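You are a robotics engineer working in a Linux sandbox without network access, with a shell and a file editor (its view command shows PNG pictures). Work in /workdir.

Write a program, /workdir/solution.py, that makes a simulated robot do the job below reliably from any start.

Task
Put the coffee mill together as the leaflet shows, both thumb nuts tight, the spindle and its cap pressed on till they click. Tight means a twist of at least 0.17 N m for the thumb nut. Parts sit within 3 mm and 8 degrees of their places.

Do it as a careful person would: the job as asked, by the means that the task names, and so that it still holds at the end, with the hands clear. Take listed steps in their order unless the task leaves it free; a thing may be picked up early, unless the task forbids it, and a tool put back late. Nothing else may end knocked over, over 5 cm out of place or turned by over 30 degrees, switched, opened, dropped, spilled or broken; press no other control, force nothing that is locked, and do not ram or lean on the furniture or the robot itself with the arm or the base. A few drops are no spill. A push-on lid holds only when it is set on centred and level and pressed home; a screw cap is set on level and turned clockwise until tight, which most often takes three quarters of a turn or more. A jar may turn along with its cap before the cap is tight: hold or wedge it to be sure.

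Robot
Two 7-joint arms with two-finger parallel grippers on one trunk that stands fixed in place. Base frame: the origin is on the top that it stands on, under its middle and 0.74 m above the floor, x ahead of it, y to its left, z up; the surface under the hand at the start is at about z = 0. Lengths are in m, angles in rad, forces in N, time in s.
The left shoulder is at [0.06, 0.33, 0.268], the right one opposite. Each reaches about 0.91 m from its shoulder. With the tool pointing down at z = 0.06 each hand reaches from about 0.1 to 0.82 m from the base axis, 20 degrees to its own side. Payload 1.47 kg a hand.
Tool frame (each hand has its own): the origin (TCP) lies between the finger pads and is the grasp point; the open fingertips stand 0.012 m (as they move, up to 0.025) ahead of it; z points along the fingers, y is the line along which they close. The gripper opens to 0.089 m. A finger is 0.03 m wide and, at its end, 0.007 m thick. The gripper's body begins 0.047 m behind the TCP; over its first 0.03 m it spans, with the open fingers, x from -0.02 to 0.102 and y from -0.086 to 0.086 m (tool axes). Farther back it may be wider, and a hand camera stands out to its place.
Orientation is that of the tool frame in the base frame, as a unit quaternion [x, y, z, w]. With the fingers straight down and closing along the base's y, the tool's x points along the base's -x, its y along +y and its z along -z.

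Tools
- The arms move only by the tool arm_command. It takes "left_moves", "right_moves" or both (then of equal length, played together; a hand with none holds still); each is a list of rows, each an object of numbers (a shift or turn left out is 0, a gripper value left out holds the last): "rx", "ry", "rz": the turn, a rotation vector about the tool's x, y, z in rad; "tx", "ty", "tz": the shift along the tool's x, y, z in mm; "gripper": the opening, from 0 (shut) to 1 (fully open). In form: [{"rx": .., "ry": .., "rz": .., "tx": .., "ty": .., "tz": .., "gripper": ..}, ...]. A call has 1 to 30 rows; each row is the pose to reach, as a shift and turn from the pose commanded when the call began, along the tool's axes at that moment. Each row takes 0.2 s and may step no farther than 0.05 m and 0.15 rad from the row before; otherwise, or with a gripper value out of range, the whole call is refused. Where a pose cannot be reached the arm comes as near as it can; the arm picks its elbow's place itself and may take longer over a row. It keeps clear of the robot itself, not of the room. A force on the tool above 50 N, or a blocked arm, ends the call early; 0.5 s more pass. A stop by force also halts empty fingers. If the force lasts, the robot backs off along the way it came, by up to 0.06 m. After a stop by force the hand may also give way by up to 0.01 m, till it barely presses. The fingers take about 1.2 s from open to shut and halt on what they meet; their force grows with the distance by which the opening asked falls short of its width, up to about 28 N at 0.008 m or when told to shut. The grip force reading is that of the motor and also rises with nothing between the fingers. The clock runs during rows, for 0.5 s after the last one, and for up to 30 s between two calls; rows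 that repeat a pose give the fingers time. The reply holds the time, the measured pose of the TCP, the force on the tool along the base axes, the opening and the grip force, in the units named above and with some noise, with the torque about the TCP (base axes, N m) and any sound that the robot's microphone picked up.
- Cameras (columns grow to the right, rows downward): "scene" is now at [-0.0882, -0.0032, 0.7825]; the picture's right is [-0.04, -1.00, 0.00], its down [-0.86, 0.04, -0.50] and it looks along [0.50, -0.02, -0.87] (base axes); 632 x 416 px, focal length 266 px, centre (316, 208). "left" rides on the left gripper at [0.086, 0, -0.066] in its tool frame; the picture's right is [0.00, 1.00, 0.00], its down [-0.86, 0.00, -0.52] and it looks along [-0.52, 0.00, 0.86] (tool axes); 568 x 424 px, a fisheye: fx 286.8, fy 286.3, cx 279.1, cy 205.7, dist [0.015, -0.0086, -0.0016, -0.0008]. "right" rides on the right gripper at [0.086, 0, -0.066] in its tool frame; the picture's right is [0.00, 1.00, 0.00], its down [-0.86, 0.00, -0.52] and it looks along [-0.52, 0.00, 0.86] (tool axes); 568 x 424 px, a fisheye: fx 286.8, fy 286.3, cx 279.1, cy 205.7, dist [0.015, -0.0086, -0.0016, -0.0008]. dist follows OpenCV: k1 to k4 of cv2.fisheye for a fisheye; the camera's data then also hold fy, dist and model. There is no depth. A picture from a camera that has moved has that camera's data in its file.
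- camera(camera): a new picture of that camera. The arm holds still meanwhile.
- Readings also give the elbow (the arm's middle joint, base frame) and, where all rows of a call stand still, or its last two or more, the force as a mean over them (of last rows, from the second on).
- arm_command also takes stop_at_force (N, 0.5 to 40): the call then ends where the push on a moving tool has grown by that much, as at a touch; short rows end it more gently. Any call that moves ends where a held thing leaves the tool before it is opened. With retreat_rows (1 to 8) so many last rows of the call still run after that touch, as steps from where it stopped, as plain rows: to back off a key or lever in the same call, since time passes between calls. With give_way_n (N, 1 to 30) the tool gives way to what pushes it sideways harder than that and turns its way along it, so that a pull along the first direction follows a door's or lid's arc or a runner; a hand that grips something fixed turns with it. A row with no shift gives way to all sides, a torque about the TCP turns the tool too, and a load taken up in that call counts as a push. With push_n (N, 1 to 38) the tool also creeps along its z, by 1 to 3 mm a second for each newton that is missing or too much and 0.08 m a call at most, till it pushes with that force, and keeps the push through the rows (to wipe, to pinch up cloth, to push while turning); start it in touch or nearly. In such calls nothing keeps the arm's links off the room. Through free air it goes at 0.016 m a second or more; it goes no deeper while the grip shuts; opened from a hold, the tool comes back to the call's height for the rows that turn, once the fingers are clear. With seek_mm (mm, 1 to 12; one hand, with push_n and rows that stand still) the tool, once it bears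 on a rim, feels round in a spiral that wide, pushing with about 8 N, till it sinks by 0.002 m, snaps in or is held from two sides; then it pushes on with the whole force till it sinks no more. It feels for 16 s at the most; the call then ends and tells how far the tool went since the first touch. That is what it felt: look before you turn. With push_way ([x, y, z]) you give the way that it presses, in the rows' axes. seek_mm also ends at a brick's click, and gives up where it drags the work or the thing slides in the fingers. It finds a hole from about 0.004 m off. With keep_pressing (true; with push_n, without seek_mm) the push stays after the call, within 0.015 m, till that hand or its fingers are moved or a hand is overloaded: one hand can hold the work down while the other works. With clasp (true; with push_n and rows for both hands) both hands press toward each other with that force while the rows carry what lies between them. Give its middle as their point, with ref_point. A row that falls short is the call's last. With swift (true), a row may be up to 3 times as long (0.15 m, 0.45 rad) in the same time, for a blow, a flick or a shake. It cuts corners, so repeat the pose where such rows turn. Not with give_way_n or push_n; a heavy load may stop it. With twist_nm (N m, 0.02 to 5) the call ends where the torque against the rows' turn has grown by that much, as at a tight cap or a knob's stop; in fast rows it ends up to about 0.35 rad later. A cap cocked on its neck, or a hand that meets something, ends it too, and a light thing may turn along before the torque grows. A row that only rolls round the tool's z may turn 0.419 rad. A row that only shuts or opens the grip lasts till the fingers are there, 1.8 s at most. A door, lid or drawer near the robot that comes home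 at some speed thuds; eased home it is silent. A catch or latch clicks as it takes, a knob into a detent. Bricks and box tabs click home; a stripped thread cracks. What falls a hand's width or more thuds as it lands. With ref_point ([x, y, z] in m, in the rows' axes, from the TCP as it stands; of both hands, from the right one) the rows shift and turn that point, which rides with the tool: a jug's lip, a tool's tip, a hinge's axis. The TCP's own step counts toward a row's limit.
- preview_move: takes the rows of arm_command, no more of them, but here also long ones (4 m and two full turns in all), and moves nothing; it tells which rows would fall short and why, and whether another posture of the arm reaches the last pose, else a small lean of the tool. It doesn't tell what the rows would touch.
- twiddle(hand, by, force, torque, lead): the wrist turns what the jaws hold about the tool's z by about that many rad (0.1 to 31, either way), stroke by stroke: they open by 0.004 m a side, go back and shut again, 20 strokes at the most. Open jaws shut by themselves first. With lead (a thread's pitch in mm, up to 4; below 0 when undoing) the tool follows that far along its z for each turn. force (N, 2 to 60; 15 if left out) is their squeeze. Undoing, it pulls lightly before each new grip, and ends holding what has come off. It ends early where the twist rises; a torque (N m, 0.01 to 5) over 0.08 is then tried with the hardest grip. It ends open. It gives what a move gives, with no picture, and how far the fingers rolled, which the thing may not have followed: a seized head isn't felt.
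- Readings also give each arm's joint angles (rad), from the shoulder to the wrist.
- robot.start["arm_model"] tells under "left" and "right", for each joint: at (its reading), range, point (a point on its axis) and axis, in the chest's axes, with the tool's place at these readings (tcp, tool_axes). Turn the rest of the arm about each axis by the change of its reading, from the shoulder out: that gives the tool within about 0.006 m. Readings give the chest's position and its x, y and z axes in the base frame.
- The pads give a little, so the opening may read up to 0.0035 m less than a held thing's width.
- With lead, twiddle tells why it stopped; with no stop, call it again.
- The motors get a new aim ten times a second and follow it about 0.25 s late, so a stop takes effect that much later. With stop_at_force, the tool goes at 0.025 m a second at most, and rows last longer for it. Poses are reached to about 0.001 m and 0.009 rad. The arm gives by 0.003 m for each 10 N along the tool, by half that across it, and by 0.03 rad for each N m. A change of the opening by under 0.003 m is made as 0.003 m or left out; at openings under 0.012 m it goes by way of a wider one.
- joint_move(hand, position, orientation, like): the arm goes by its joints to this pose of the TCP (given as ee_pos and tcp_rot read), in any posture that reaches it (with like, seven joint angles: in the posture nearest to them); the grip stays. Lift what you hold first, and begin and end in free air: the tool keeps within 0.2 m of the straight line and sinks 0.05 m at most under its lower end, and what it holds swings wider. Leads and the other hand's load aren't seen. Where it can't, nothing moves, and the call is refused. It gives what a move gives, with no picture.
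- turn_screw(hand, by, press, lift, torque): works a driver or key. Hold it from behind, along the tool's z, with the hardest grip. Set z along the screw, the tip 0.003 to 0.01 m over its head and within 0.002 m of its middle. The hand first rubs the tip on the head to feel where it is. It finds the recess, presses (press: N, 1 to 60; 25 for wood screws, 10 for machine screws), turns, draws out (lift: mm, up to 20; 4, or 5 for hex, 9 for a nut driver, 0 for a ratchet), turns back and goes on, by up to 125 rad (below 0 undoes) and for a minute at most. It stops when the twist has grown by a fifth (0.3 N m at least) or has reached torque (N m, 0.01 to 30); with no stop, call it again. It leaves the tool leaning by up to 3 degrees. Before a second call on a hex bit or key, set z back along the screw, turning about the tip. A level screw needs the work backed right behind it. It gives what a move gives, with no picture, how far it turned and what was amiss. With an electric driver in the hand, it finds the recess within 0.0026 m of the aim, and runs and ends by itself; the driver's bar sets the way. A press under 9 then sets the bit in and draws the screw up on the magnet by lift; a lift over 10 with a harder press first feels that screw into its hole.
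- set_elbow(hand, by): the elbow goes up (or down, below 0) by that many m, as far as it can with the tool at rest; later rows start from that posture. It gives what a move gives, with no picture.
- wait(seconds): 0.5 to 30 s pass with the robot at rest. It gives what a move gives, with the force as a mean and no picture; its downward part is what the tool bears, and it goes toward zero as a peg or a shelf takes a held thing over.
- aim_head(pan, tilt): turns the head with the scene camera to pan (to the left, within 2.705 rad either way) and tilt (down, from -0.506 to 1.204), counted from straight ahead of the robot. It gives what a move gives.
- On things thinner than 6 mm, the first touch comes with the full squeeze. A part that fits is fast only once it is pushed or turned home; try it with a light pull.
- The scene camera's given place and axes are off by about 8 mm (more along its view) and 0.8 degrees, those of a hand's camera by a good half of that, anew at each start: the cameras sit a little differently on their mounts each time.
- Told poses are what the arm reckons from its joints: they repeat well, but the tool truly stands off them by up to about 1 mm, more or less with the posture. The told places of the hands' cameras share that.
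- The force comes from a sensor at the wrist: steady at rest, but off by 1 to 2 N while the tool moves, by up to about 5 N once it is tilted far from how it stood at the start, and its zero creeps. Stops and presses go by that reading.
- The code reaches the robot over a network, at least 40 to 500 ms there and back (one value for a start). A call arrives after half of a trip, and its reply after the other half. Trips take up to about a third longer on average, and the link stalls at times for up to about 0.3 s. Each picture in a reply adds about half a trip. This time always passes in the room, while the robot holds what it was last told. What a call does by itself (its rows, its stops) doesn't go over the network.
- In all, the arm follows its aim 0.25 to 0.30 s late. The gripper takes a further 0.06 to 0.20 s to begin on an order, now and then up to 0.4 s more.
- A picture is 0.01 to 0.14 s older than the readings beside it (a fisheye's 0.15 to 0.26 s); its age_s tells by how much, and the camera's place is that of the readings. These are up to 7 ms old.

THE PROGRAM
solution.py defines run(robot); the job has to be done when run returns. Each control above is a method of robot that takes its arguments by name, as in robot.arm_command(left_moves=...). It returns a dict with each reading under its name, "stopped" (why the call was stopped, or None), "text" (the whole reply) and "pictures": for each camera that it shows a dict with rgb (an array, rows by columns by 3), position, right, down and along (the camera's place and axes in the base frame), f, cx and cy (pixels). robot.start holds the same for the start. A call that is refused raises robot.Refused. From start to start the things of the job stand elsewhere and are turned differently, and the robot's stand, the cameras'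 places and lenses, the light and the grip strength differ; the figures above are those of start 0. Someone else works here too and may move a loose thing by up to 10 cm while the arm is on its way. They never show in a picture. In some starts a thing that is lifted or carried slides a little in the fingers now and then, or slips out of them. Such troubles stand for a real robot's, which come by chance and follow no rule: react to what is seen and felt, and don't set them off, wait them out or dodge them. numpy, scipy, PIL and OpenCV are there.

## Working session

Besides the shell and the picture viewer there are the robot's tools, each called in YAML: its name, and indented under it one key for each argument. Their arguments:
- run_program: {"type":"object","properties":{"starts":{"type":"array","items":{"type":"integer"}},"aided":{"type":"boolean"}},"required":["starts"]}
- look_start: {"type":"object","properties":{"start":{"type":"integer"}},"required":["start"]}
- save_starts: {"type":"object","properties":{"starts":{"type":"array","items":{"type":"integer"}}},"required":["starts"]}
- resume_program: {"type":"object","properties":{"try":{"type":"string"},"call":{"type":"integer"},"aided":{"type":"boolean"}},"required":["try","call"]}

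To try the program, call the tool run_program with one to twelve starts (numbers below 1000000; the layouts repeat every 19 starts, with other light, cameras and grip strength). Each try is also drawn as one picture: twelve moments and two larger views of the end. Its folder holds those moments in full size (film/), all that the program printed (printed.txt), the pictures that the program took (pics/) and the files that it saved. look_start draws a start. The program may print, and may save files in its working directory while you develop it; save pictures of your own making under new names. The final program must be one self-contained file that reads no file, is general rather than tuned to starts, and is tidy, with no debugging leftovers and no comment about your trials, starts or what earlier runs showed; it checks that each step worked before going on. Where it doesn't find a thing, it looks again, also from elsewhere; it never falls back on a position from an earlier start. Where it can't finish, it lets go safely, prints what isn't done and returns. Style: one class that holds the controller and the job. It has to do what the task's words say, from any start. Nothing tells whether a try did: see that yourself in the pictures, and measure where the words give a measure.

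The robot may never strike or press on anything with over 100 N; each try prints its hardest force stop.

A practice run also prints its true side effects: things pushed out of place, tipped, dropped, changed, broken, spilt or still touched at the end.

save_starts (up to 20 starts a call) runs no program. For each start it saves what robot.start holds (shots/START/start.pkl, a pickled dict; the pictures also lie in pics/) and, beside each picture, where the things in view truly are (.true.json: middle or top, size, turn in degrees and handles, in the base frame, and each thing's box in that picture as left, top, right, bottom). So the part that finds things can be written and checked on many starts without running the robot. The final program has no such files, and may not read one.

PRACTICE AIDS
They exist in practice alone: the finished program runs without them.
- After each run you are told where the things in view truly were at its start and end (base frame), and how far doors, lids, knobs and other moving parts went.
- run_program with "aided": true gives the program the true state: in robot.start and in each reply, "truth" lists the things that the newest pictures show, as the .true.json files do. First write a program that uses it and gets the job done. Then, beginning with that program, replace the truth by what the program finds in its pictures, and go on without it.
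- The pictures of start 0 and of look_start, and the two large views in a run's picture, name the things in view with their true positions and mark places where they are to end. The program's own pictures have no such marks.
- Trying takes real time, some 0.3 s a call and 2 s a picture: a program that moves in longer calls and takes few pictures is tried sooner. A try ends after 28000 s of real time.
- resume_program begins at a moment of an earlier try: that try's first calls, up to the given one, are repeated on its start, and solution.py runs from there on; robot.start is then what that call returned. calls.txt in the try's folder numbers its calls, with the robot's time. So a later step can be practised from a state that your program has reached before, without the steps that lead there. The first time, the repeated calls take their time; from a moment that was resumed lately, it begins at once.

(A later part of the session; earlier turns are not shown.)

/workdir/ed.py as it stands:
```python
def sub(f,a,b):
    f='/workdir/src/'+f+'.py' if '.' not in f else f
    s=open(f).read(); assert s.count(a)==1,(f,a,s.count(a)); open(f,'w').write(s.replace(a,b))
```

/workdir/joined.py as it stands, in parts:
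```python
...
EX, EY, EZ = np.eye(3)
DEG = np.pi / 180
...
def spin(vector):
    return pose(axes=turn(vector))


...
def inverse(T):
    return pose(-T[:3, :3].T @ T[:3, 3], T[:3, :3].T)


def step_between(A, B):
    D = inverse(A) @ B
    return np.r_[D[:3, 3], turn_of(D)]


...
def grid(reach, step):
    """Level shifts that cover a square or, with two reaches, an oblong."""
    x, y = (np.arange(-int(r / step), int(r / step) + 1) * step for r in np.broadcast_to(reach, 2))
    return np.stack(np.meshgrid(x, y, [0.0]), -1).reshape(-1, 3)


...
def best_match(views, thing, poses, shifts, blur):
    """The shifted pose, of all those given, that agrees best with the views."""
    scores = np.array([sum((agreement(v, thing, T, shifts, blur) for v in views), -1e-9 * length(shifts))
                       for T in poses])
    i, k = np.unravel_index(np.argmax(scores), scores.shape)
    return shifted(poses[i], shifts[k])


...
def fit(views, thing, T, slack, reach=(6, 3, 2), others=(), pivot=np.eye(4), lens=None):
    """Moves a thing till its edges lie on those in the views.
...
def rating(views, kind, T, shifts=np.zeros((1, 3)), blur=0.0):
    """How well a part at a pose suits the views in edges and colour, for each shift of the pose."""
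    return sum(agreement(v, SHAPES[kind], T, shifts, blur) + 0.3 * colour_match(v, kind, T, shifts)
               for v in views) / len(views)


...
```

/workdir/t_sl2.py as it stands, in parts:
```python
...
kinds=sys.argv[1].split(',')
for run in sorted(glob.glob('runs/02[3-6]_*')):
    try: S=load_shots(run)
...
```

```bash
cd /workdir && sed -n '50,225p' runs/030_start52/log.txt | grep -v -E 'camera' | cut -c1-220 | head -130
```

```text
  room leaflet [0.01 1.35 0.23] [516.31 -17.03]
  opening -0.45 7.4 12.18
  opening -0.05 4.7 11.87
  known [('collar', 0.99, 0), ('ring', 0.79, 15), ('drawer', 0.75, 10)] missing []
--- checkpoint drawer after call 66 t 127.6
67 t=159.3 joint_move left {} p [257.9, 295.0, 185.0] F [0.3, 0.2, -0.6] M [-0.02, 0.04, -0.02] o 88.9 g 0.1 
70 t=163.1 joint_move left {} p [248.7, 396.4, 185.2] F [0.1, -0.1, -0.4] M [0.03, 0.02, -0.01] o 88.9 g 0.2 
73 t=167.9 joint_move left {} p [234.5, 329.0, 196.4] F [-0.3, 0.3, -1.2] M [0.0, 0.01, 0.0] o 88.9 g 0.1 
  inspected [('drawer', 0.74, 10), ('drawer', 0.75, 10), ('drawer', 0.74, 10)]
    TRUE drawer [0.214, 0.343, 0.024] tilt 10 | believed [[213.7, 342.6, 22.6]]
  plan drawer | drawer None left 14 22.0 5.8
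76 t=186.4 arm_command left {'rows': 1, 'last': {'gripper': 0.79}} p [234.4, 329.1, 196.2] F [-0.3, 0.3, -1.0] M [-0.01, 0.0, 0.01] o 70.0 g 0.1 
77 t=188.4 joint_move left {} p [397.9, 201.8, 281.1] F [1.3, 0.2, -0.5] M [-0.07, 0.13, -0.1] o 70.0 g 0.1 
78 t=192.6 joint_move left {} p [246.5, 356.0, 90.1] F [0.8, 0.0, -0.2] M [-0.01, 0.1, -0.03] o 70.0 g 0.1 
79 t=193.6 arm_command left {'rows': 1, 'last': {'tx': -8.0, 'ty': -33.76, 'tz': -3.99}} p [213.5, 351.3, 89.1] F [0.4, 0.2, -0.1] M [-0.02, 0.08, -0.03] o 70.0 g 0.1 
  located drawer [0.28 0.27 0.52] 0.74 0.75
82 t=196.3 arm_command left {'rows': 1, 'last': {'tx': 5.17, 'ty': -5.51, 'tz': 22.3, 'ry': -0.01, 'rz': -0.01}} p [213.2, 351.3, 83.6] F [0.5, 0.0, -0.1] M [0.01, 0.08, -0.02] o 70.0 g 0.1 left hand out of reach, approa
Trouble at 196 s, with the drawer: something is in the way of the drawer.
83 t=197.2 arm_command left {'stop_at_force': 15, 'rows': 8, 'last': {'tx': -35.76, 'ty': 26.47, 'tz': -139.48}} p [213.3, 351.5, 86.8] F [0.7, 0.1, -0.1] M [0.0, 0.09, -0.05] o 70.0 g 0.0 left hand out of reach, approac
84 t=198.9 arm_command left {'rows': 3, 'last': {'tx': 19.1, 'ty': 77.05, 'tz': 9.9}} p [292.8, 362.4, 86.2] F [0.7, -0.1, 0.1] M [0.02, 0.09, -0.02] o 70.0 g 0.1 
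85 t=201.4 joint_move left {} p [482.5, 310.1, 305.1] F [3.1, 1.5, -2.6] M [-0.06, -0.18, -0.2] o 70.0 g 0.0 
86 t=204.7 joint_move left {} p [258.3, 295.3, 185.6] F [0.2, -0.2, -0.4] M [0.03, 0.03, -0.01] o 70.0 g 0.2 
89 t=208.4 joint_move left {} p [249.9, 396.2, 185.6] F [0.3, -0.4, -0.3] M [0.06, 0.04, -0.02] o 70.0 g 0.0 
92 t=213.2 joint_move left {} p [235.2, 329.0, 196.3] F [-0.4, 0.2, -0.9] M [0.0, -0.01, -0.01] o 70.0 g 0.0 
  inspected [('drawer', 0.74, 10), ('drawer', 0.74, 10), ('drawer', 0.74, 10)]
    TRUE drawer [0.214, 0.343, 0.024] tilt 10 | believed [[213.4, 342.5, 22.4]]
  plan drawer | drawer None left -14 22.0 5.8
95 t=224.4 arm_command left {'rows': 1, 'last': {'gripper': 0.79}} p [235.1, 329.1, 196.3] F [-0.3, 0.2, -1.0] M [0.01, 0.01, -0.01] o 70.0 g 0.1 
96 t=227.1 joint_move left {} p [540.0, 334.4, 344.9] F [3.0, 0.7, -1.3] M [-0.13, 0.02, -0.3] o 70.0 g 0.2 
97 t=229.3 joint_move left {} p [245.8, 355.9, 89.6] F [0.8, -0.2, -0.3] M [0.02, 0.12, -0.04] o 70.0 g 0.1 
98 t=230.3 arm_command left {'rows': 1, 'last': {'tx': 7.92, 'ty': 33.28, 'tz': -4.17}} p [213.3, 351.3, 89.9] F [0.6, -0.3, -0.1] M [0.04, 0.08, -0.02] o 70.0 g 0.0 
  located drawer [-0.12  0.27  0.48] 0.85 0.74
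101 t=232.9 arm_command left {'rows': 1, 'last': {'tx': -5.44, 'ty': 5.85, 'tz': 23.04}} p [213.6, 351.6, 82.2] F [0.7, -0.3, -0.1] M [0.03, 0.09, -0.03] o 70.0 g 0.0 left hand out of reach, approached as far as the arm 
Trouble at 233 s, with the drawer: something is in the way of the drawer.
102 t=233.8 arm_command left {'stop_at_force': 15, 'rows': 8, 'last': {'tx': 36.13, 'ty': -26.32, 'tz': -140.88}} p [213.7, 351.5, 82.9] F [0.7, -0.3, 0.0] M [0.05, 0.11, -0.03] o 70.0 g 0.0 left hand out of reach, appro
103 t=235.2 arm_command left {'rows': 2, 'last': {'tx': -4.05, 'ty': -36.8, 'tz': -12.1}} p [248.0, 356.0, 100.4] F [0.6, -0.3, -0.3] M [0.02, 0.07, -0.03] o 70.0 g 0.1 
104 t=238.6 joint_move left {} p [413.4, 230.2, 295.6] F [1.7, -0.1, 0.1] M [0.01, 0.21, -0.15] o 70.0 g 0.1 
105 t=240.3 joint_move left {} p [257.4, 295.5, 184.9] F [0.2, -0.5, -0.5] M [0.09, 0.04, -0.01] o 70.0 g 0.1 
108 t=244.2 joint_move left {} p [249.9, 396.1, 185.0] F [0.4, -0.3, -0.2] M [0.03, 0.05, -0.01] o 70.0 g 0.0 
111 t=249.0 joint_move left {} p [234.6, 329.5, 196.0] F [-0.2, -0.1, -0.9] M [0.03, 0.03, -0.02] o 70.0 g 0.0 
  inspected [('drawer', 0.76, 10), ('drawer', 0.76, 10), ('drawer', 0.76, 10)]
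    TRUE drawer [0.214, 0.343, 0.024] tilt 10 | believed [[213.5, 342.5, 23.3]]
  plan drawer | drawer None left -55 24.625000000000004 6.2
114 t=261.9 arm_command left {'rows': 1, 'last': {'gripper': 0.79}} p [234.7, 329.6, 196.0] F [-0.2, -0.1, -1.1] M [0.04, 0.04, -0.02] o 70.0 g 0.0 
115 t=263.5 joint_move left {} p [246.2, 339.7, 139.9] F [1.1, 1.4, -3.6] M [0.31, 0.02, 0.08] o 70.0 g 0.0 
116 t=264.9 arm_command left {'rows': 2, 'last': {'tx': -39.27, 'ty': -43.29, 'tz': 22.87}} p [211.8, 337.8, 88.0] F [1.4, 1.1, -3.7] M [0.35, 0.05, 0.11] o 70.0 g 0.0 
  located drawer [-0.14  0.47  0.2 ] 0.73 0.76
119 t=267.4 arm_command left {'rows': 1, 'last': {'tx': -19.34, 'ty': -4.41, 'tz': 15.19, 'ry': 0.01}} p [211.7, 337.3, 82.7] F [1.3, 1.0, -3.3] M [0.31, 0.03, 0.12] o 70.0 g 0.0 left hand out of reach, approached as far
Trouble at 267 s, with the drawer: something is in the way of the drawer.
120 t=274.0 arm_command left {'stop_at_force': 15, 'rows': 8, 'last': {'tx': 117.2, 'ty': 26.67, 'tz': -85.15}} p [211.3, 337.0, 230.3] F [1.4, 1.0, -3.8] M [0.37, 0.04, 0.12] o 70.0 g 0.1 
121 t=275.1 arm_command left {'rows': 1, 'last': {'tx': -2.98, 'ty': 34.23, 'tz': 6.64}} p [246.7, 338.5, 230.0] F [1.0, 0.9, -3.7] M [0.37, 0.01, 0.07] o 70.0 g 0.0 
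122 t=279.3 joint_move left {} p [258.4, 295.7, 185.8] F [0.0, -0.5, -0.9] M [0.09, 0.03, -0.01] o 70.0 g 0.0 
125 t=283.0 joint_move left {} p [249.9, 396.8, 185.7] F [0.2, -0.8, -0.5] M [0.13, 0.05, -0.01] o 70.0 g 0.1 
128 t=287.8 joint_move left {} p [235.3, 329.5, 196.3] F [-0.3, -0.1, -1.1] M [0.05, 0.01, -0.03] o 70.0 g 0.0 
  inspected [('drawer', 0.74, 10), ('drawer', 0.74, 10), ('drawer', 0.74, 10)]
    TRUE drawer [0.214, 0.343, 0.024] tilt 10 | believed [[213.5, 342.2, 22.8]]
  plan drawer | drawer None left 45 31.625 6.8
131 t=298.7 arm_command left {'rows': 1, 'last': {'gripper': 0.73}} p [235.3, 329.5, 196.2] F [-0.2, -0.1, -1.1] M [0.04, 0.03, -0.03] o 64.9 g 0.0 
132 t=300.2 arm_command left {'rows': 3, 'last': {'tx': 45.58, 'ty': -0.36, 'tz': -93.26}} p [235.0, 328.9, 301.0] F [-0.5, -0.5, -0.9] M [0.09, -0.01, -0.06] o 64.9 g 0.1 
133 t=304.4 joint_move left {} p [289.6, 334.8, 299.8] F [0.9, 0.4, -3.0] M [0.26, 0.02, 0.09] o 64.9 g 0.0 
134 t=306.6 arm_command left {'rows': 7, 'last': {'tx': 135.48, 'ty': 114.52, 'tz': 128.56}} p [211.5, 332.7, 100.6] F [1.1, 0.4, -3.0] M [0.26, 0.05, 0.1] o 64.9 g 0.0 left hand out of reach, approached as far as the ar
135 t=307.6 arm_command left {'rows': 1, 'last': {'tx': 2.6, 'ty': -34.34, 'tz': 6.27}} p [247.2, 332.7, 100.6] F [0.9, 0.5, -3.0] M [0.27, 0.03, 0.07] o 64.9 g 0.0 
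136 t=310.1 joint_move left {} p [310.5, 325.1, 460.5] F [0.2, -0.7, -0.7] M [0.1, 0.03, -0.02] o 64.9 g 0.0 
Trouble at 310 s, with the drawer: no way for the arm.
137 t=315.7 arm_command left {'rows': 1, 'last': {'gripper': 0.0}} p [310.5, 325.3, 460.0] F [0.3, -0.6, -0.6] M [0.09, 0.04, -0.02] o 0.0 g 22.3 
138 t=318.3 joint_move left {} p [237.7, 323.8, 118.8] F [-0.5, -0.5, -0.4] M [0.06, -0.03, -0.06] o 0.0 g 21.6 
139 t=322.8 arm_command left {'stop_at_force': 3.0, 'rows': 22, 'last': {'tx': 30.53, 'ty': 0.08, 'tz': 43.08}} p [238.2, 323.7, 75.1] F [-0.7, -0.4, 0.1] M [0.05, -0.02, -0.04] o 0.0 g 22.3 stopped in row 19 (left hand)
140 t=323.9 arm_command left {'rows': 2, 'last': {'tx': 1.15, 'tz': 1.64}} p [240.0, 324.0, 75.0] F [0.1, -0.8, 4.6] M [0.04, -0.03, -0.04] o 0.0 g 22.4 
141 t=325.9 arm_command left {'stop_at_force': 12, 'rows': 6, 'last': {'tx': -20.17, 'ty': -4.44, 'tz': 14.09}} p [213.7, 328.0, 73.1] F [-0.2, -0.3, -0.4] M [0.04, 0.0, -0.04] o 0.0 g 21.8 
  dragged [-24.62   4.34   0.  ] [-24.28   4.21  -0.97]
142 t=327.2 arm_command left {'rows': 3, 'last': {'tx': -25.83, 'ty': -0.08, 'tz': -36.85}} p [213.8, 328.0, 118.4] F [-0.3, -0.5, -0.4] M [0.07, -0.01, -0.05] o 0.0 g 22.5 
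143 t=328.7 joint_move left {} p [264.2, 273.0, 162.8] F [0.1, -0.4, -1.1] M [0.09, 0.03, -0.03] o 0.0 g 22.6 
146 t=332.1 joint_move left {} p [222.9, 402.0, 184.8] F [0.3, -0.9, -0.3] M [0.12, 0.04, -0.01] o 0.0 g 22.4 
149 t=334.9 arm_command left {'rows': 2, 'last': {'tx': -2.42, 'ty': 0.01, 'tz': -35.02}} p [222.4, 401.8, 220.3] F [0.3, -0.7, -0.5] M [0.1, 0.05, -0.02] o 0.0 g 22.4 
150 t=337.6 joint_move left {} p [7.2, 448.7, 250.2] F [1.0, -0.5, -0.5] M [0.06, 0.12, -0.01] o 0.0 g 22.3 
  inspected [('drawer', 0.34, 0), ('drawer', 0.75, 0), ('drawer', 0.75, 0)]
    TRUE drawer [0.201, 0.344, 0.019] tilt 0 | believed [[200.7, 344.3, 19.0]]
  plan drawer | drawer None left 25 26.083333333333336 3.8
153 t=355.8 arm_command left {'rows': 1, 'last': {'gripper': 0.79}} p [7.4, 448.8, 250.1] F [1.1, -0.5, -0.6] M [0.06, 0.14, -0.02] o 70.4 g 0.1 
154 t=357.0 arm_command left {'rows': 2, 'last': {'tx': 10.33, 'ty': 20.91, 'tz': -56.31}} p [-6.7, 481.4, 299.5] F [0.9, -0.6, -0.7] M [0.07, 0.09, -0.02] o 70.4 g 0.1 
155 t=359.5 joint_move left {} p [235.8, 364.3, 300.2] F [0.3, -0.6, 0.2] M [0.1, 0.04, -0.04] o 70.4 g 0.1 
156 t=362.7 arm_command left {'rows': 6, 'last': {'tx': 76.57, 'ty': -32.72, 'tz': 190.84}} p [202.6, 356.4, 94.5] F [0.6, -0.8, 0.2] M [0.13, 0.09, -0.06] o 70.4 g 0.1 
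  located drawer [ 0.97 -0.03 -0.  ] 0.71 0.75
159 t=365.5 arm_command left {'rows': 1, 'last': {'tx': 10.19, 'ty': -0.68, 'tz': 22.55, 'rz': -0.01}} p [202.3, 356.1, 70.5] F [0.4, -0.8, 0.3] M [0.13, 0.05, -0.05] o 70.4 g 0.0 
160 t=368.7 arm_command left {'stop_at_force': 6, 'rows': 7, 'last': {'tx': 12.92, 'ty': -0.19, 'tz': 27.79}} p [201.7, 355.2, 39.7] F [0.5, -0.8, 0.3] M [0.13, 0.07, -0.05] o 70.4 g 0.1 
161 t=370.8 arm_command left {'rows': 1, 'last': {'gripper': 0.0}} p [201.6, 355.8, 39.7] F [0.4, -0.6, 0.7] M [0.13, 0.07, -0.05] o 56.3 g 27.4 
  grasp off [-0.23 -0.34  0.28] opening 56.3 56.3
    TRUE hold drawer [ 0.66  0.63 -0.3 ] tilt 0 0.0 
164 t=373.8 arm_command left {'rows': 4, 'last': {'tx': -23.28, 'tz': -49.83}} p [201.8, 355.5, 94.7] F [0.2, -0.8, -0.3] M [0.14, 0.02, -0.04] o 56.3 g 27.0 
165 t=376.0 arm_command left {'rows': 4, 'last': {'tx': -44.2, 'ty': 33.61, 'tz': -117.65}} p [235.9, 361.6, 219.7] F [0.3, -0.7, -0.3] M [0.13, 0.04, -0.04] o 56.3 g 26.6 
166 t=379.0 joint_move left {} p [559.9, 411.4, 220.3] F [-0.5, -0.6, -0.2] M [0.07, -0.06, -0.03] o 23.5 g 1.7 heard: thud stopped (left hand): the held thing left the tool; the commanded pose is now the measured one
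167 t=380.8 arm_command left {'rows': 1, 'last': {'gripper': 0.68}} p [560.1, 411.4, 220.1] F [-0.1, -0.7, -0.2] M [0.09, -0.01, -0.04] o 60.7 g 0.0 
Trouble at 381 s, with the drawer: the drawer slipped out of the fingers.
168 t=381.9 arm_command left {'stop_at_force': 15, 'rows': 1, 'last': {'tx': -4.2, 'ty': 0.02, 'tz': -8.96}} p [560.1, 411.5, 230.1] F [-0.2, -1.0, -0.1] M [0.14, -0.04, -0.06] o 60.7 g 0.1 
169 t=384.3 joint_move left {} p [587.8, 386.4, 199.3] F [0.1, -0.6, -0.8] M [0.08, 0.02, -0.02] o 60.7 g 0.1 
172 t=389.4 joint_move left {} p [566.4, 448.2, 199.8] F [0.3, -0.4, -1.3] M [0.09, 0.03, -0.01] o 60.7 g 0.0 
  known [('collar', 0.99, 0), ('ring', 0.79, 15)] missing []
175 t=400.4 joint_move left {} p [592.8, 388.7, 198.6] F [0.1, -0.4, -0.9] M [0.07, 0.01, -0.02] o 60.7 g 0.2 
176 t=401.7 joint_move left {} p [599.7, 360.9, 181.3] F [0.1, -0.4, -0.8] M [0.08, 0.02, -0.02] o 60.7 g 0.1 
179 t=404.6 joint_move left {} p [584.9, 393.0, 230.5] F [0.4, -0.3, -0.8] M [0.06, 0.08, -0.02] o 60.7 g 0.1 
180 t=407.0 joint_move left {} p [584.5, 461.0, 181.8] F [0.1, -0.8, -0.8] M [0.11, 0.03, -0.03] o 60.7 g 0.1 
183 t=411.3 joint_move left {} p [495.2, 435.7, 181.1] F [0.4, -0.4, -0.8] M [0.06, 0.06, -0.01] o 60.7 g 0.0 
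  inspected [('drawer', 0.78, 0), ('drawer', 0.78, 0), ('drawer', 0.78, 0)]
    TRUE drawer [0.553, 0.405, 0.019] tilt 0 | believed [[552.1, 405.0, 19.0]]
  plan drawer | drawer drawer left 0 26.083333333333336 0.7
186 t=421.3 arm_command left {'rows': 1, 'last': {'gripper': 0.79}} p [495.4, 435.7, 180.9] F [0.3, -0.5, -0.6] M [0.07, 0.04, -0.02] o 69.5 g 0.1 
187 t=424.5 joint_move left {} p [563.4, 410.9, 92.8] F [0.2, -0.5, -0.8] M [0.06, 0.03, -0.01] o 69.5 g 0.0 
  located drawer [ 0.34  0.07 -0.  ] 0.73 0.78
190 t=427.0 arm_command left {'rows': 1, 'last': {'tx': -0.27, 'ty': -0.51, 'tz': 25.34}} p [563.1, 411.5, 67.7] F [0.0, -0.5, -1.0] M [0.07, 0.01, -0.01] o 69.5 g 0.1 
191 t=429.1 arm_command left {'stop_at_force': 6, 'rows': 7, 'last': {'tx': -0.24, 'ty': 0.16, 'tz': 30.04}} p [562.9, 411.5, 37.6] F [0.2, -0.8, -0.4] M [0.1, 0.03, -0.02] o 69.5 g 0.1 
192 t=431.3 arm_command left {'rows': 1, 'last': {'gripper': 0.0}} p [562.7, 411.6, 37.8] F [0.2, -0.5, -0.3] M [0.06, 0.03, -0.02] o 56.3 g 27.8 
  grasp off [ 0.06 -0.41 -0.14] opening 56.3 56.3
    TRUE hold drawer [ 1.05  0.81 -0.04] tilt 0 0.3 
195 t=434.3 arm_command left {'rows': 4, 'last': {'tx': 0.18, 'ty': 0.16, 'tz': -55.0}} p [562.4, 411.5, 92.5] F [0.0, -0.2, -1.5] M [0.04, 0.0, -0.02] o 56.3 g 27.5 
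196 t=435.8 arm_command left {'rows': 3, 'last': {'tz': -87.5}} p [562.2, 411.3, 180.4] F [0.2, -0.5, -1.4] M [0.08, 0.03, -0.02] o 56.3 g 27.9 
197 t=438.5 joint_move left {} p [333.5, 109.1, 180.4] F [0.4, -0.3, -1.1] M [0.06, 0.07, -0.01] o 56.3 g 27.9 
198 t=439.9 arm_command left {'rows': 3, 'last': {'tx': -2.19, 'ty': -0.28, 'tz': 83.83}} p [333.4, 109.6, 96.4] F [0.1, -0.1, -1.2] M [0.04, 0.02, -0.02] o 56.3 g 27.2 
    TRUE hold drawer [ 0.34 -0.7  -0.63] tilt 1 1.6 
  case [-0.64 -0.59 -0.05] 0.5
  in hand [-0.22  0.38 -0.6  -0.57  0.  ] [ 0.14  0.4  -0.87 -0.79  0.  ] -0.01 0.0
201 t=443.8 arm_command left {'stop_at_force': 5, 'rows': 5, 'last': {'tx': -0.74, 'ty': 0.78, 'tz': 32.8}} p [334.1, 108.8, 63.7] F [0.1, -0.2, -1.2] M [0.04, 0.03, -0.03] o 56.3 g 27.8 
202 t=446.1 arm_command left {'stop_at_force': 3.0, 'rows': 9, 'last': {'tx': -0.16, 'ty': -0.15, 'tz': 16.1, 'rz': -0.01}} p [334.3, 109.5, 51.8] F [0.1, -0.1, 0.0] M [0.01, 0.0, -0.01] o 56.3 g 28.0 stopped in row 9 (l
203 t=447.3 arm_command left {'rows': 2, 'last': {'tx': -0.44, 'ty': -0.08, 'tz': -0.01, 'rx': -0.01}} p [333.8, 109.0, 51.6] F [-0.1, -0.2, -1.4] M [0.04, -0.01, -0.02] o 56.3 g 27.4 
204 t=449.5 arm_command left {'stop_at_force': 5, 'rows': 18, 'last': {'tx': -52.81, 'ty': 0.55, 'tz': 0.16, 'ry': -0.02, 'rz': -0.01}} p [331.1, 99.9, 52.1] F [0.6, 0.4, -1.4] M [0.06, 0.04, 0.01] o 56.3 g 27.8 stopped 
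  in 0.1 0 0 43.3 [-0.45 -0.57 -1.4 ]
205 t=450.6 arm_command left {'rows': 2, 'last': {'tx': 9.67, 'ty': 0.13, 'tz': 0.56, 'rz': 0.01}} p [334.7, 109.0, 52.1] F [-0.1, -0.5, -0.7] M [0.02, 0.01, -0.03] o 56.3 g 27.1 
206 t=451.8 arm_command left {'rows': 2, 'last': {'tx': -0.13, 'ty': -0.6, 'tz': 1.1, 'rx': -0.01, 'rz': -0.01}} p [333.6, 109.2, 51.5] F [0.6, -0.3, 0.0] M [-0.02, 0.01, 0.01] o 56.3 g 27.0 
207 t=453.9 arm_command left {'stop_at_force': 5, 'rows': 18, 'last': {'tx': -52.96, 'ty': 0.5, 'tz': 0.84, 'ry': -0.02}} p [331.5, 100.0, 51.5] F [0.3, 0.9, 0.5] M [-0.07, -0.04, 0.02] o 56.3 g 27.4 stopped in row 7 (le
  in 0.1 -0.8 0 43.5 [-0.01 -0.95  0.5 ]
208 t=455.0 arm_command left {'rows': 2, 'last': {'tx': 9.44, 'ty': -0.32, 'tz': 0.79}} p [333.6, 108.4, 51.0] F [-0.2, -1.5, 1.7] M [-0.19, 0.02, -0.01] o 56.3 g 27.6 
```

```bash
cd /workdir && sed -i "s#glob.glob('runs/02\[3-6\]_\*')#glob.glob('runs/02[3-6]_*')+glob.glob('runs/030_*')#" t_sl2.py && nproc && (time python t_sl2.py all > /tmp/sl_before.txt 2>&1) 2>&1 | tail -3; cat /tmp/sl_before.txt | cut -c1-170
```

```text
2
real	2m8.699s
user	2m6.292s
sys	0m1.775s
023_start3 31 spindle -90 1      ['-0.02', '-0.01'] before [-2.9  1.1  1.4] after [-2.6  0.7  2.4]
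025_start21 26 drawer 25 1 SLID ['0.41', '-0.48'] before [ 6.5 -0.4 10.8] after [-0.4 -0.2 -2.7]
025_start21 91 crank 0 1      ['0.03', '0.01'] before [-0.9 -0.3 -5. ] after [-1.  -0.2 -5. ]
025_start31 26 drawer 0 1      ['0.17', '-0.14'] before [-0.4  0.2  5.1] after [-0.3  0.2  5. ]
025_start38 47 hopper 25 1 SLID ['0.71', '-0.59'] before [5.1 0.1 6.2] after [ 2.  -0.1 -1. ]
025_start38 68 nut 0 1 SLID ['0.79', '-0.58'] before [-3.9  0.6 -0.2] after [-1.5  0.2  1.1]
025_start38 80 crank 0 1      ['0.01', '-0.07'] before [ 1.1 -0.2  4.8] after [ 1.  -0.1  4.7]
026_start20 32 ring 14 1 SLID ['0.18', '0.02'] before [-0.4  0.2  0.3] after [ 1.2  0.  -1.7]
026_start21 50 hopper 0 2 SLID ['0.4', '-0.32'] before [0.8 0.2 5.5] after [ 1.7  0.3 -0.7]
026_start21 81 crank 0 1      ['0.03', '0.06'] before [ 1.5 -0.1 -5.7] after [ 1.7  0.  -5.6]
026_start27 40 cone 14 1 SLID ['0.62', '-0.39'] before [1.5 0.8 4.8] after [ 0.8  1.1 -1.5]
026_start27 49 spring 9 1      ['0.1', '0.07'] before [-2.8  0.9  0.4] after [-2.9  0.8  0.4]
026_start33 47 spindle 0 1      ['0.04', '0.11'] before [11.4  0.6 21. ] after [11.4  0.6 21. ]
026_start33 48 spindle 0 2      ['-0.07', '-0.14'] before [14.   0.5 19. ] after [13.9  0.5 19. ]
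026_start33 49 spindle 0 3      ['0.02', '-0.02'] before [11.4 -0.2 21.6] after [11.5 -0.3 21.6]
030_start43 24 drawer 0 1      ['0.03', '-0.17'] before [-0.8 -0.1  3.6] after [0.8 0.4 1.5]
030_start43 43 washer 0 1 SLID ['0.41', '-0.22'] before [ 0.2  0.4 -5.5] after [ 1.2  0.7 -3.5]
030_start43 44 washer 0 2 SLID ['0.34', '-0.24'] before [ 1.3  0.3 -3.7] after [ 3.6  0.  -3.2]
030_start43 45 washer 0 3 SLID ['0.35', '-0.13'] before [ 1.1  0.2 -6.6] after [ 5.7 -0.1 -5.5]
030_start52 49 spindle 0 1      ['0.01', '0.08'] before [ 0.5 -0.4  9.6] after [ 0.5 -0.4  9.6]
030_start52 50 spindle 0 2      ['0.07', '-0.14'] before [0.5 0.1 9.8] after [0.6 0.  9.8]
030_start52 51 spindle 0 3      ['0.1', '-0.15'] before [ 0.2 -0.  10.7] after [ 0.3 -0.  10.8]
030_start55 116 crank 0 1      ['0.11', '-0.12'] before [-1.6  0.4  2.1] after [-1.5  0.4  2.2]
030_start59 30 spindle 0 2      ['0.07', '0.02'] before [-1.3  0.3 -3.9] after [-1.   0.2 -3.8]
030_start59 31 spindle 0 3      ['0.18', '0.06'] before [ 0.4 -0.2 -7.1] after [ 0.5 -0.2 -7.1]
030_start65 41 spring 9 1      ['0.06', '-0.11'] before [-2.5 -0.2  0.6] after [-2.6 -0.2  0.5]
030_start69 76 crank 14 1 SLID ['0.2', '-0.18'] before [ 1.1 -1.6  2.6] after [ 0.3 -0.5 -0.8]
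030_start70 69 collar 0 1 SLID ['0.18', '0.03'] before [ 0.5 -0.2 -0.8] after [ 3.   0.3 -2.7]
030_start70 70 collar 0 2      ['0.01', '-0.0'] before [ 2.6  0.1 -2.4] after [ 3.1  0.2 -2.9]
```

```bash
cd /workdir && grep -v -E 'joint_move' runs/030_start43/log.txt | awk '/checkpoint washer/{f=1} f' | grep -E 'poke|TRUE|Trouble|in hand|plan|inspected|known|located|grasp|camera' | cut -c1-200 | head -70
```

```text
  plan washer | washer washer left 0 1.8 1.2
205 camera left shot 41
  located washer [-0.54 -0.51 -0.  ] 0.93 1.16
  grasp off [-0.2  -0.54 -0.27] opening 23.5 23.6
210 camera left shot 42
    TRUE hold washer [-0.02  0.59 -0.2 ] tilt 1 0.3 
215 camera left shot 43
    TRUE hold washer [ 0.16  0.44 -5.5 ] tilt 0 0.3 SLID
  in hand [ 0.71 -0.08 -0.21 -0.05  0.  ] [ -0.45   0.31   2.11 -17.81  -0.  ] 0.41 -0.22
220 camera left shot 44
    TRUE hold washer [ 1.28  0.29 -3.71] tilt 18 0.0 SLID
  in hand [ 0.12  0.07 -0.03 -0.03 -0.  ] [-2.57 -0.28  1.31 18.79  0.  ] 0.34 0.31
  poke [0. 0.] [-0.75  0.86] 48.2 [-0.38 -0.61  1.1 ] False
  poke [-1.07  0.6 ] [-0.28  0.08] 47.8 [-0.53 -1.01  1.  ] False
  poke [-0.42 -0.09] [-0.02 -0.02] 47.6 [-0.49 -1.1   0.7 ] False
  poke [-0.07 -0.15] [ 0.6  -0.18] 47.5 [-0.72 -1.32  0.7 ] False
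  poke [-1.07 -0.15] [-1.47 -0.68] 47.5 [-0.34 -0.7   0.9 ] False
  poke [-0.67  0.85] [-0.38  1.02] 48.2 [-0.38 -0.61  0.8 ] False
  poke [-0.27 -1.35] [-0.48 -1.66] 45.5 [-0.59 -0.16  0.9 ] False
  poke [-0.27 -2.15] [ 0.06 -2.84] 46.0 [-0.68 -0.2   0.8 ] False
  poke [-0.27 -2.35] [-0.29 -2.56] 45.6 [-0.6  -0.38  0.9 ] False
  poke [-0.67 -2.55] [-0.59 -2.37] 45.6 [-0.5  -0.34  1.2 ] False
  poke [-0.87 -2.95] [-1.33 -2.92] 45.7 [-0.78 -0.46  1.1 ] False
  poke [-0.67 -3.15] [ 0.22 -3.43] 46.0 [-0.64 -0.29  1.  ] False
  poke [-0.67 -3.15] [-0.64 -3.71] 45.9 [-0.86 -0.28  0.6 ] False
  poke [-0.87 -2.95] [-1.1  -2.71] 45.7 [-0.55 -0.47  1.2 ] False
  poke [-0.67 -2.95] [-0.89 -3.16] 46.0 [-0.69 -0.42  1.1 ] False
  poke [-0.07 -2.75] [ 0.16 -2.58] 45.8 [-0.65 -0.51  1.1 ] False
Trouble at 492 s, with the washer: the washer would not go on.
259 camera left shot 45
    TRUE hold washer [ 1.07  0.21 -6.62] tilt 19 0.1 SLID
  in hand [-1.19  0.16  1.1   0.87 -0.  ] [-4.7  -0.29  2.57 21.97 -0.  ] 0.35 0.03
268 camera left shot 46
271 camera left shot 47
274 camera left shot 48
  inspected [('washer', -0.22, 10), ('washer', 0.37, 0), ('washer', 0.51, 0), ('washer', 0.51, 28)]
    TRUE washer [0.298, 0.147, 0.018] tilt 53 | believed []
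277 camera left shot 49
280 camera left shot 50
  known [('hopper', 0.73, 11), ('grip', 0.72, 0), ('collar', 0.68, 0), ('washer', np.float64(0.62), 0)] missing []
283 camera left shot 51
286 camera left shot 52
289 camera left shot 53
  inspected [('washer', np.float64(0.27), 0), ('washer', np.float64(0.18), 0), ('washer', np.float64(0.28), 0), ('washer', np.float64(0.27), 33)]
    TRUE washer [0.298, 0.147, 0.018] tilt 53 | believed []
292 camera left shot 54
295 camera left shot 55
  known [('hopper', 0.73, 11), ('grip', 0.72, 0), ('collar', 0.68, 0)] missing ['washer']
298 camera left shot 56
301 camera left shot 57
304 camera left shot 58
308 camera left shot 59
312 camera right shot 60
315 camera right shot 61
318 camera right shot 62
321 camera right shot 63
  known [('hopper', 0.73, 11), ('grip', 0.72, 0), ('collar', 0.68, 0)] missing ['washer']
325 camera left shot 64
328 camera left shot 65
331 camera left shot 66
334 camera left shot 67
337 camera left shot 68
341 camera right shot 69
344 camera right shot 70
347 camera right shot 71
350 camera right shot 72
353 camera right shot 73
  known [('hopper', 0.73, 11), ('grip', 0.72, 0), ('collar', 0.68, 0)] missing ['washer']
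Trouble at 679 s, with the washer: the washer was not found.
358 camera left shot 74
```

```bash
cd /workdir && cat > /tmp/e1.py <<'EOF'
import sys; sys.path.insert(0,'/workdir')
from ed import sub
sub('l_work','''        shifts = (grid((1 if held.exact else 5, 7), 1)[:, [0, 2, 1]] - 5 * EZ) @ (T @ pivot)[:3, :3].T
        swings = [T @ pivot @ spin(a * DEG * EY) @ inverse(pivot) for a in (0, -4, 4, -8, 8, -13, 13, -18, 18)]
        rough = best_match([view], thing, swings, shifts, 1.0)
        far = fit([view], thing, rough, [1, 0.5, 2, 1e-4, 0.05, about], (3, 2, 2), pivot=pivot).pose
''','''        shifts = (grid((5, 10), 1)[:, [0, 2, 1]] - 3 * EZ) @ (T @ pivot)[:3, :3].T
        swings = [T @ pivot @ spin(a * DEG * EY) @ inverse(pivot) for a in (0, -4, 4, -8, 8, -13, 13, -18, 18)]
        far = max((fit([view], thing, best_match([view], thing, [swung], shifts, 1.0), [1, 0.5, 2, 1e-4, 0.05, about],
                       (3, 2, 2), pivot=pivot).pose for swung in swings),
                  key=lambda F: rating([view], held.kind, F)[0] - 0.5 * abs(step_between(T, F)[4]))
''')
EOF
python /tmp/e1.py && cat lib.py | head -30 && (time python t_sl2.py all > /tmp/sl_after.txt 2>&1) 2>&1 | tail -3; cat /tmp/sl_after.txt | cut -c1-170
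```

```text
import glob as _g, os as _o, linecache as _l
_src='\n\n'.join(open(_f).read().rstrip('\n')+'\n' for _f in sorted(_g.glob('/workdir/src/[a-y]_*.py')))
_name='/workdir/joined.py'
if not _o.path.exists(_name) or open(_name).read()!=_src: open(_name,'w').write(_src)
exec(compile(_src, _name, 'exec'), globals())
import pickle, json, time
NAMES={'coffee mill case':'case','grounds box':'drawer','cone burr':'cone','ring burr':'ring','burr spring':'spring','thrust washer':'washer','copper hopper':'hopper','bridge bar':'bridge','grind collar':'collar','crank arm':'crank','crank grip':'grip','mill spindle':'spindle','thumb nut':'nut','spindle cap':'cap'}
def truth_pose(t):
    n=NAMES[t['name']]; R=turn(EZ*(t['yaw']+90*(n=='drawer'))*DEG)
    return pose(1000*np.array(t['centre'])-R@SHAPES[n].middle,R)
def crop(view,t,half,n=400,gain=1.4,things=(),raw=None):
    t=np.array(t,float); e=view.camera[:3,3]; a=unit(t-e)
    r=np.cross(a,EZ) if abs(a[2])<0.97 else -view.camera[:3,0]; r=unit(r-a*(r@a)); dn=np.cross(a,r)
    g=(np.arange(n)+.5)/n*2*half-half
    im=cv2.remap(view.rgb,project(view,t+g[None,:,None]*r+g[:,None,None]*dn).astype(np.float32),None,cv2.INTER_CUBIC)
    im=np.ascontiguousarray((255*np.clip(im/255.*gain,0,1)**0.8).astype(np.uint8))
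    for k,(th,T) in enumerate(things):
        Y=traces(view,th,T).points-e; Y=Y*(((t-e)@a)/(Y@a))[:,None]+e-t
        for u,v in zip((Y@r+half)/(2*half)*n-.5,(Y@dn+half)/(2*half)*n-.5):
            cv2.circle(im,(int(u*8),int(v*8)),8,[(255,0,255),(0,255,0),(0,255,255)][k%3],-1,cv2.LINE_AA,3)
    return im
def save(name,ims,cols):
    h,w=ims[0].shape[:2]; rows=-(-len(ims)//cols); M=np.zeros((rows*h,cols*w,3),np.uint8)
    for i,im in enumerate(ims): M[i//cols*h:i//cols*h+h,i%cols*w:i%cols*w+w]=im
    cv2.imwrite(name,M[...,::-1])
np.set_printoptions(precision=2,suppress=True,linewidth=170)
real	3m11.222s
user	3m8.580s
sys	0m2.444s
023_start3 31 spindle -90 1      ['-0.02', '-0.01'] before [-2.9  1.1  1.4] after [-2.6  0.7  2.4]
024_start22 39 spring 0 1 SLID ['0.18', '0.04'] before [-0.4 -0.3 -0.1] after [ 4.9 -0.8 -5.6]
025_start21 26 drawer 25 1 SLID ['0.39', '-0.57'] before [ 6.5 -0.4 10.8] after [ 1.2 -0.4  0.1]
025_start21 91 crank 0 1      ['0.13', '0.2'] before [-0.9 -0.3 -5. ] after [-1.  -0.2 -5. ]
025_start31 26 drawer 0 1 SLID ['0.21', '-0.13'] before [-0.4  0.2  5.1] after [ 1.2  0.8 -0.3]
025_start38 47 hopper 25 1 SLID ['0.72', '-0.58'] before [5.1 0.1 6.2] after [ 2.1 -0.1 -1.2]
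025_start38 68 nut 0 1 SLID ['0.8', '-0.59'] before [-3.9  0.6 -0.2] after [ 1.1  0.4 -1.3]
025_start38 80 crank 0 1      ['0.02', '-0.02'] before [ 1.1 -0.2  4.8] after [ 1.  -0.1  4.7]
026_start20 32 ring 14 1 SLID ['0.18', '0.03'] before [-0.4  0.2  0.3] after [ 1.9  0.1 -2.4]
026_start21 50 hopper 0 2 SLID ['0.4', '-0.32'] before [0.8 0.2 5.5] after [ 1.7  0.3 -0.7]
026_start21 81 crank 0 1      ['0.07', '-0.02'] before [ 1.5 -0.1 -5.7] after [ 1.7  0.  -5.6]
026_start27 40 cone 14 1 SLID ['0.62', '-0.39'] before [1.5 0.8 4.8] after [ 0.8  1.1 -1.5]
026_start27 49 spring 9 1      ['0.15', '0.07'] before [-2.8  0.9  0.4] after [-2.9  0.8  0.4]
026_start33 47 spindle 0 1      ['0.04', '0.12'] before [11.4  0.6 21. ] after [11.4  0.6 21. ]
026_start33 48 spindle 0 2      ['0.05', '-0.12'] before [14.   0.5 19. ] after [13.9  0.5 19. ]
026_start33 49 spindle 0 3      ['0.03', '0.07'] before [11.4 -0.2 21.6] after [11.5 -0.3 21.6]
030_start43 24 drawer 0 1      ['0.05', '-0.2'] before [-0.8 -0.1  3.6] after [0.8 0.4 1.5]
030_start43 43 washer 0 1 SLID ['0.7', '-0.47'] before [ 0.2  0.4 -5.5] after [ 3.9  0.4 -3.3]
030_start43 44 washer 0 2 SLID ['0.31', '-0.24'] before [ 1.3  0.3 -3.7] after [-1.1 -0.2  1.3]
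030_start43 45 washer 0 3 SLID ['0.32', '-0.2'] before [ 1.1  0.2 -6.6] after [-0.6 -0.2  0.2]
030_start49 52 spring 0 1 SLID ['0.22', '-0.06'] before [-1.  -0.3 -1. ] after [ 4.4 -0.4 -5.7]
030_start52 49 spindle 0 1      ['0.05', '-0.13'] before [ 0.5 -0.4  9.6] after [ 0.5 -0.4  9.6]
030_start52 50 spindle 0 2      ['0.07', '-0.14'] before [0.5 0.1 9.8] after [0.6 0.  9.8]
030_start52 51 spindle 0 3      ['0.09', '0.05'] before [ 0.2 -0.  10.7] after [ 0.3 -0.  10.8]
030_start55 116 crank 0 1      ['0.1', '-0.11'] before [-1.6  0.4  2.1] after [-1.5  0.4  2.2]
030_start59 30 spindle 0 2      ['0.07', '-0.05'] before [-1.3  0.3 -3.9] after [-1.   0.2 -3.8]
030_start59 31 spindle 0 3 SLID ['0.22', '0.02'] before [ 0.4 -0.2 -7.1] after [ 2.1 -0.4 -1.3]
030_start65 41 spring 9 1      ['0.15', '0.02'] before [-2.5 -0.2  0.6] after [-2.6 -0.2  0.5]
030_start69 76 crank 14 1 SLID ['0.2', '-0.18'] before [ 1.1 -1.6  2.6] after [ 0.3 -0.5 -0.8]
030_start70 69 collar 0 1 SLID ['0.23', '0.03'] before [ 0.5 -0.2 -0.8] after [ 4.7  0.3 -4.2]
030_start70 70 collar 0 2      ['0.02', '-0.0'] before [ 2.6  0.1 -2.4] after [ 3.1  0.2 -2.9]
```

```bash
cd /workdir && cat > /tmp/e1.py <<'EOF'
import sys; sys.path.insert(0,'/workdir')
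from ed import sub
sub('l_work','''        shifts = (grid((5, 10), 1)[:, [0, 2, 1]] - 3 * EZ)''','''        shifts = (grid((1 if held.exact else 5, 10), 1)[:, [0, 2, 1]] - 3 * EZ)''')
EOF
python /tmp/e1.py && (time python t_sl2.py all > /tmp/sl_after.txt 2>&1) 2>&1 | tail -3; cat /tmp/sl_after.txt | cut -c1-170 | grep -v spindle
```

```text
real	3m17.147s
user	3m14.465s
sys	0m2.339s
025_start21 26 drawer 25 1 SLID ['0.39', '-0.57'] before [ 6.5 -0.4 10.8] after [ 1.2 -0.4  0.1]
025_start21 91 crank 0 1      ['0.13', '0.2'] before [-0.9 -0.3 -5. ] after [-1.  -0.2 -5. ]
025_start31 26 drawer 0 1 SLID ['0.21', '-0.13'] before [-0.4  0.2  5.1] after [ 1.2  0.8 -0.3]
025_start38 47 hopper 25 1 SLID ['0.71', '-0.59'] before [5.1 0.1 6.2] after [ 2.  -0.1 -1. ]
025_start38 68 nut 0 1 SLID ['0.79', '-0.58'] before [-3.9  0.6 -0.2] after [-1.1  0.3  0.9]
025_start38 80 crank 0 1      ['0.02', '-0.02'] before [ 1.1 -0.2  4.8] after [ 1.  -0.1  4.7]
026_start20 32 ring 14 1 SLID ['0.18', '0.02'] before [-0.4  0.2  0.3] after [ 1.2  0.  -1.7]
026_start21 50 hopper 0 2 SLID ['0.4', '-0.32'] before [0.8 0.2 5.5] after [ 1.7  0.3 -0.7]
026_start21 81 crank 0 1      ['0.04', '0.05'] before [ 1.5 -0.1 -5.7] after [ 1.7  0.  -5.6]
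026_start27 40 cone 14 1 SLID ['0.62', '-0.4'] before [1.5 0.8 4.8] after [ 1.   1.  -1.6]
026_start27 49 spring 9 1      ['0.11', '0.06'] before [-2.8  0.9  0.4] after [-2.9  0.8  0.4]
030_start43 24 drawer 0 1      ['0.05', '-0.2'] before [-0.8 -0.1  3.6] after [0.8 0.4 1.5]
030_start43 43 washer 0 1 SLID ['0.68', '-0.46'] before [ 0.2  0.4 -5.5] after [ 1.7  0.4 -1.2]
030_start43 44 washer 0 2 SLID ['0.31', '-0.24'] before [ 1.3  0.3 -3.7] after [-1.1 -0.2  1.3]
030_start43 45 washer 0 3 SLID ['0.32', '-0.2'] before [ 1.1  0.2 -6.6] after [-0.6 -0.2  0.2]
030_start55 116 crank 0 1      ['0.11', '-0.12'] before [-1.6  0.4  2.1] after [-1.5  0.4  2.2]
030_start65 41 spring 9 1      ['0.12', '0.08'] before [-2.5 -0.2  0.6] after [-2.6 -0.2  0.5]
030_start69 76 crank 14 1 SLID ['0.2', '-0.18'] before [ 1.1 -1.6  2.6] after [ 0.3 -0.5 -0.8]
030_start70 69 collar 0 1 SLID ['0.18', '0.03'] before [ 0.5 -0.2 -0.8] after [ 3.   0.3 -2.7]
030_start70 70 collar 0 2      ['0.02', '-0.0'] before [ 2.6  0.1 -2.4] after [ 3.1  0.2 -2.9]
```

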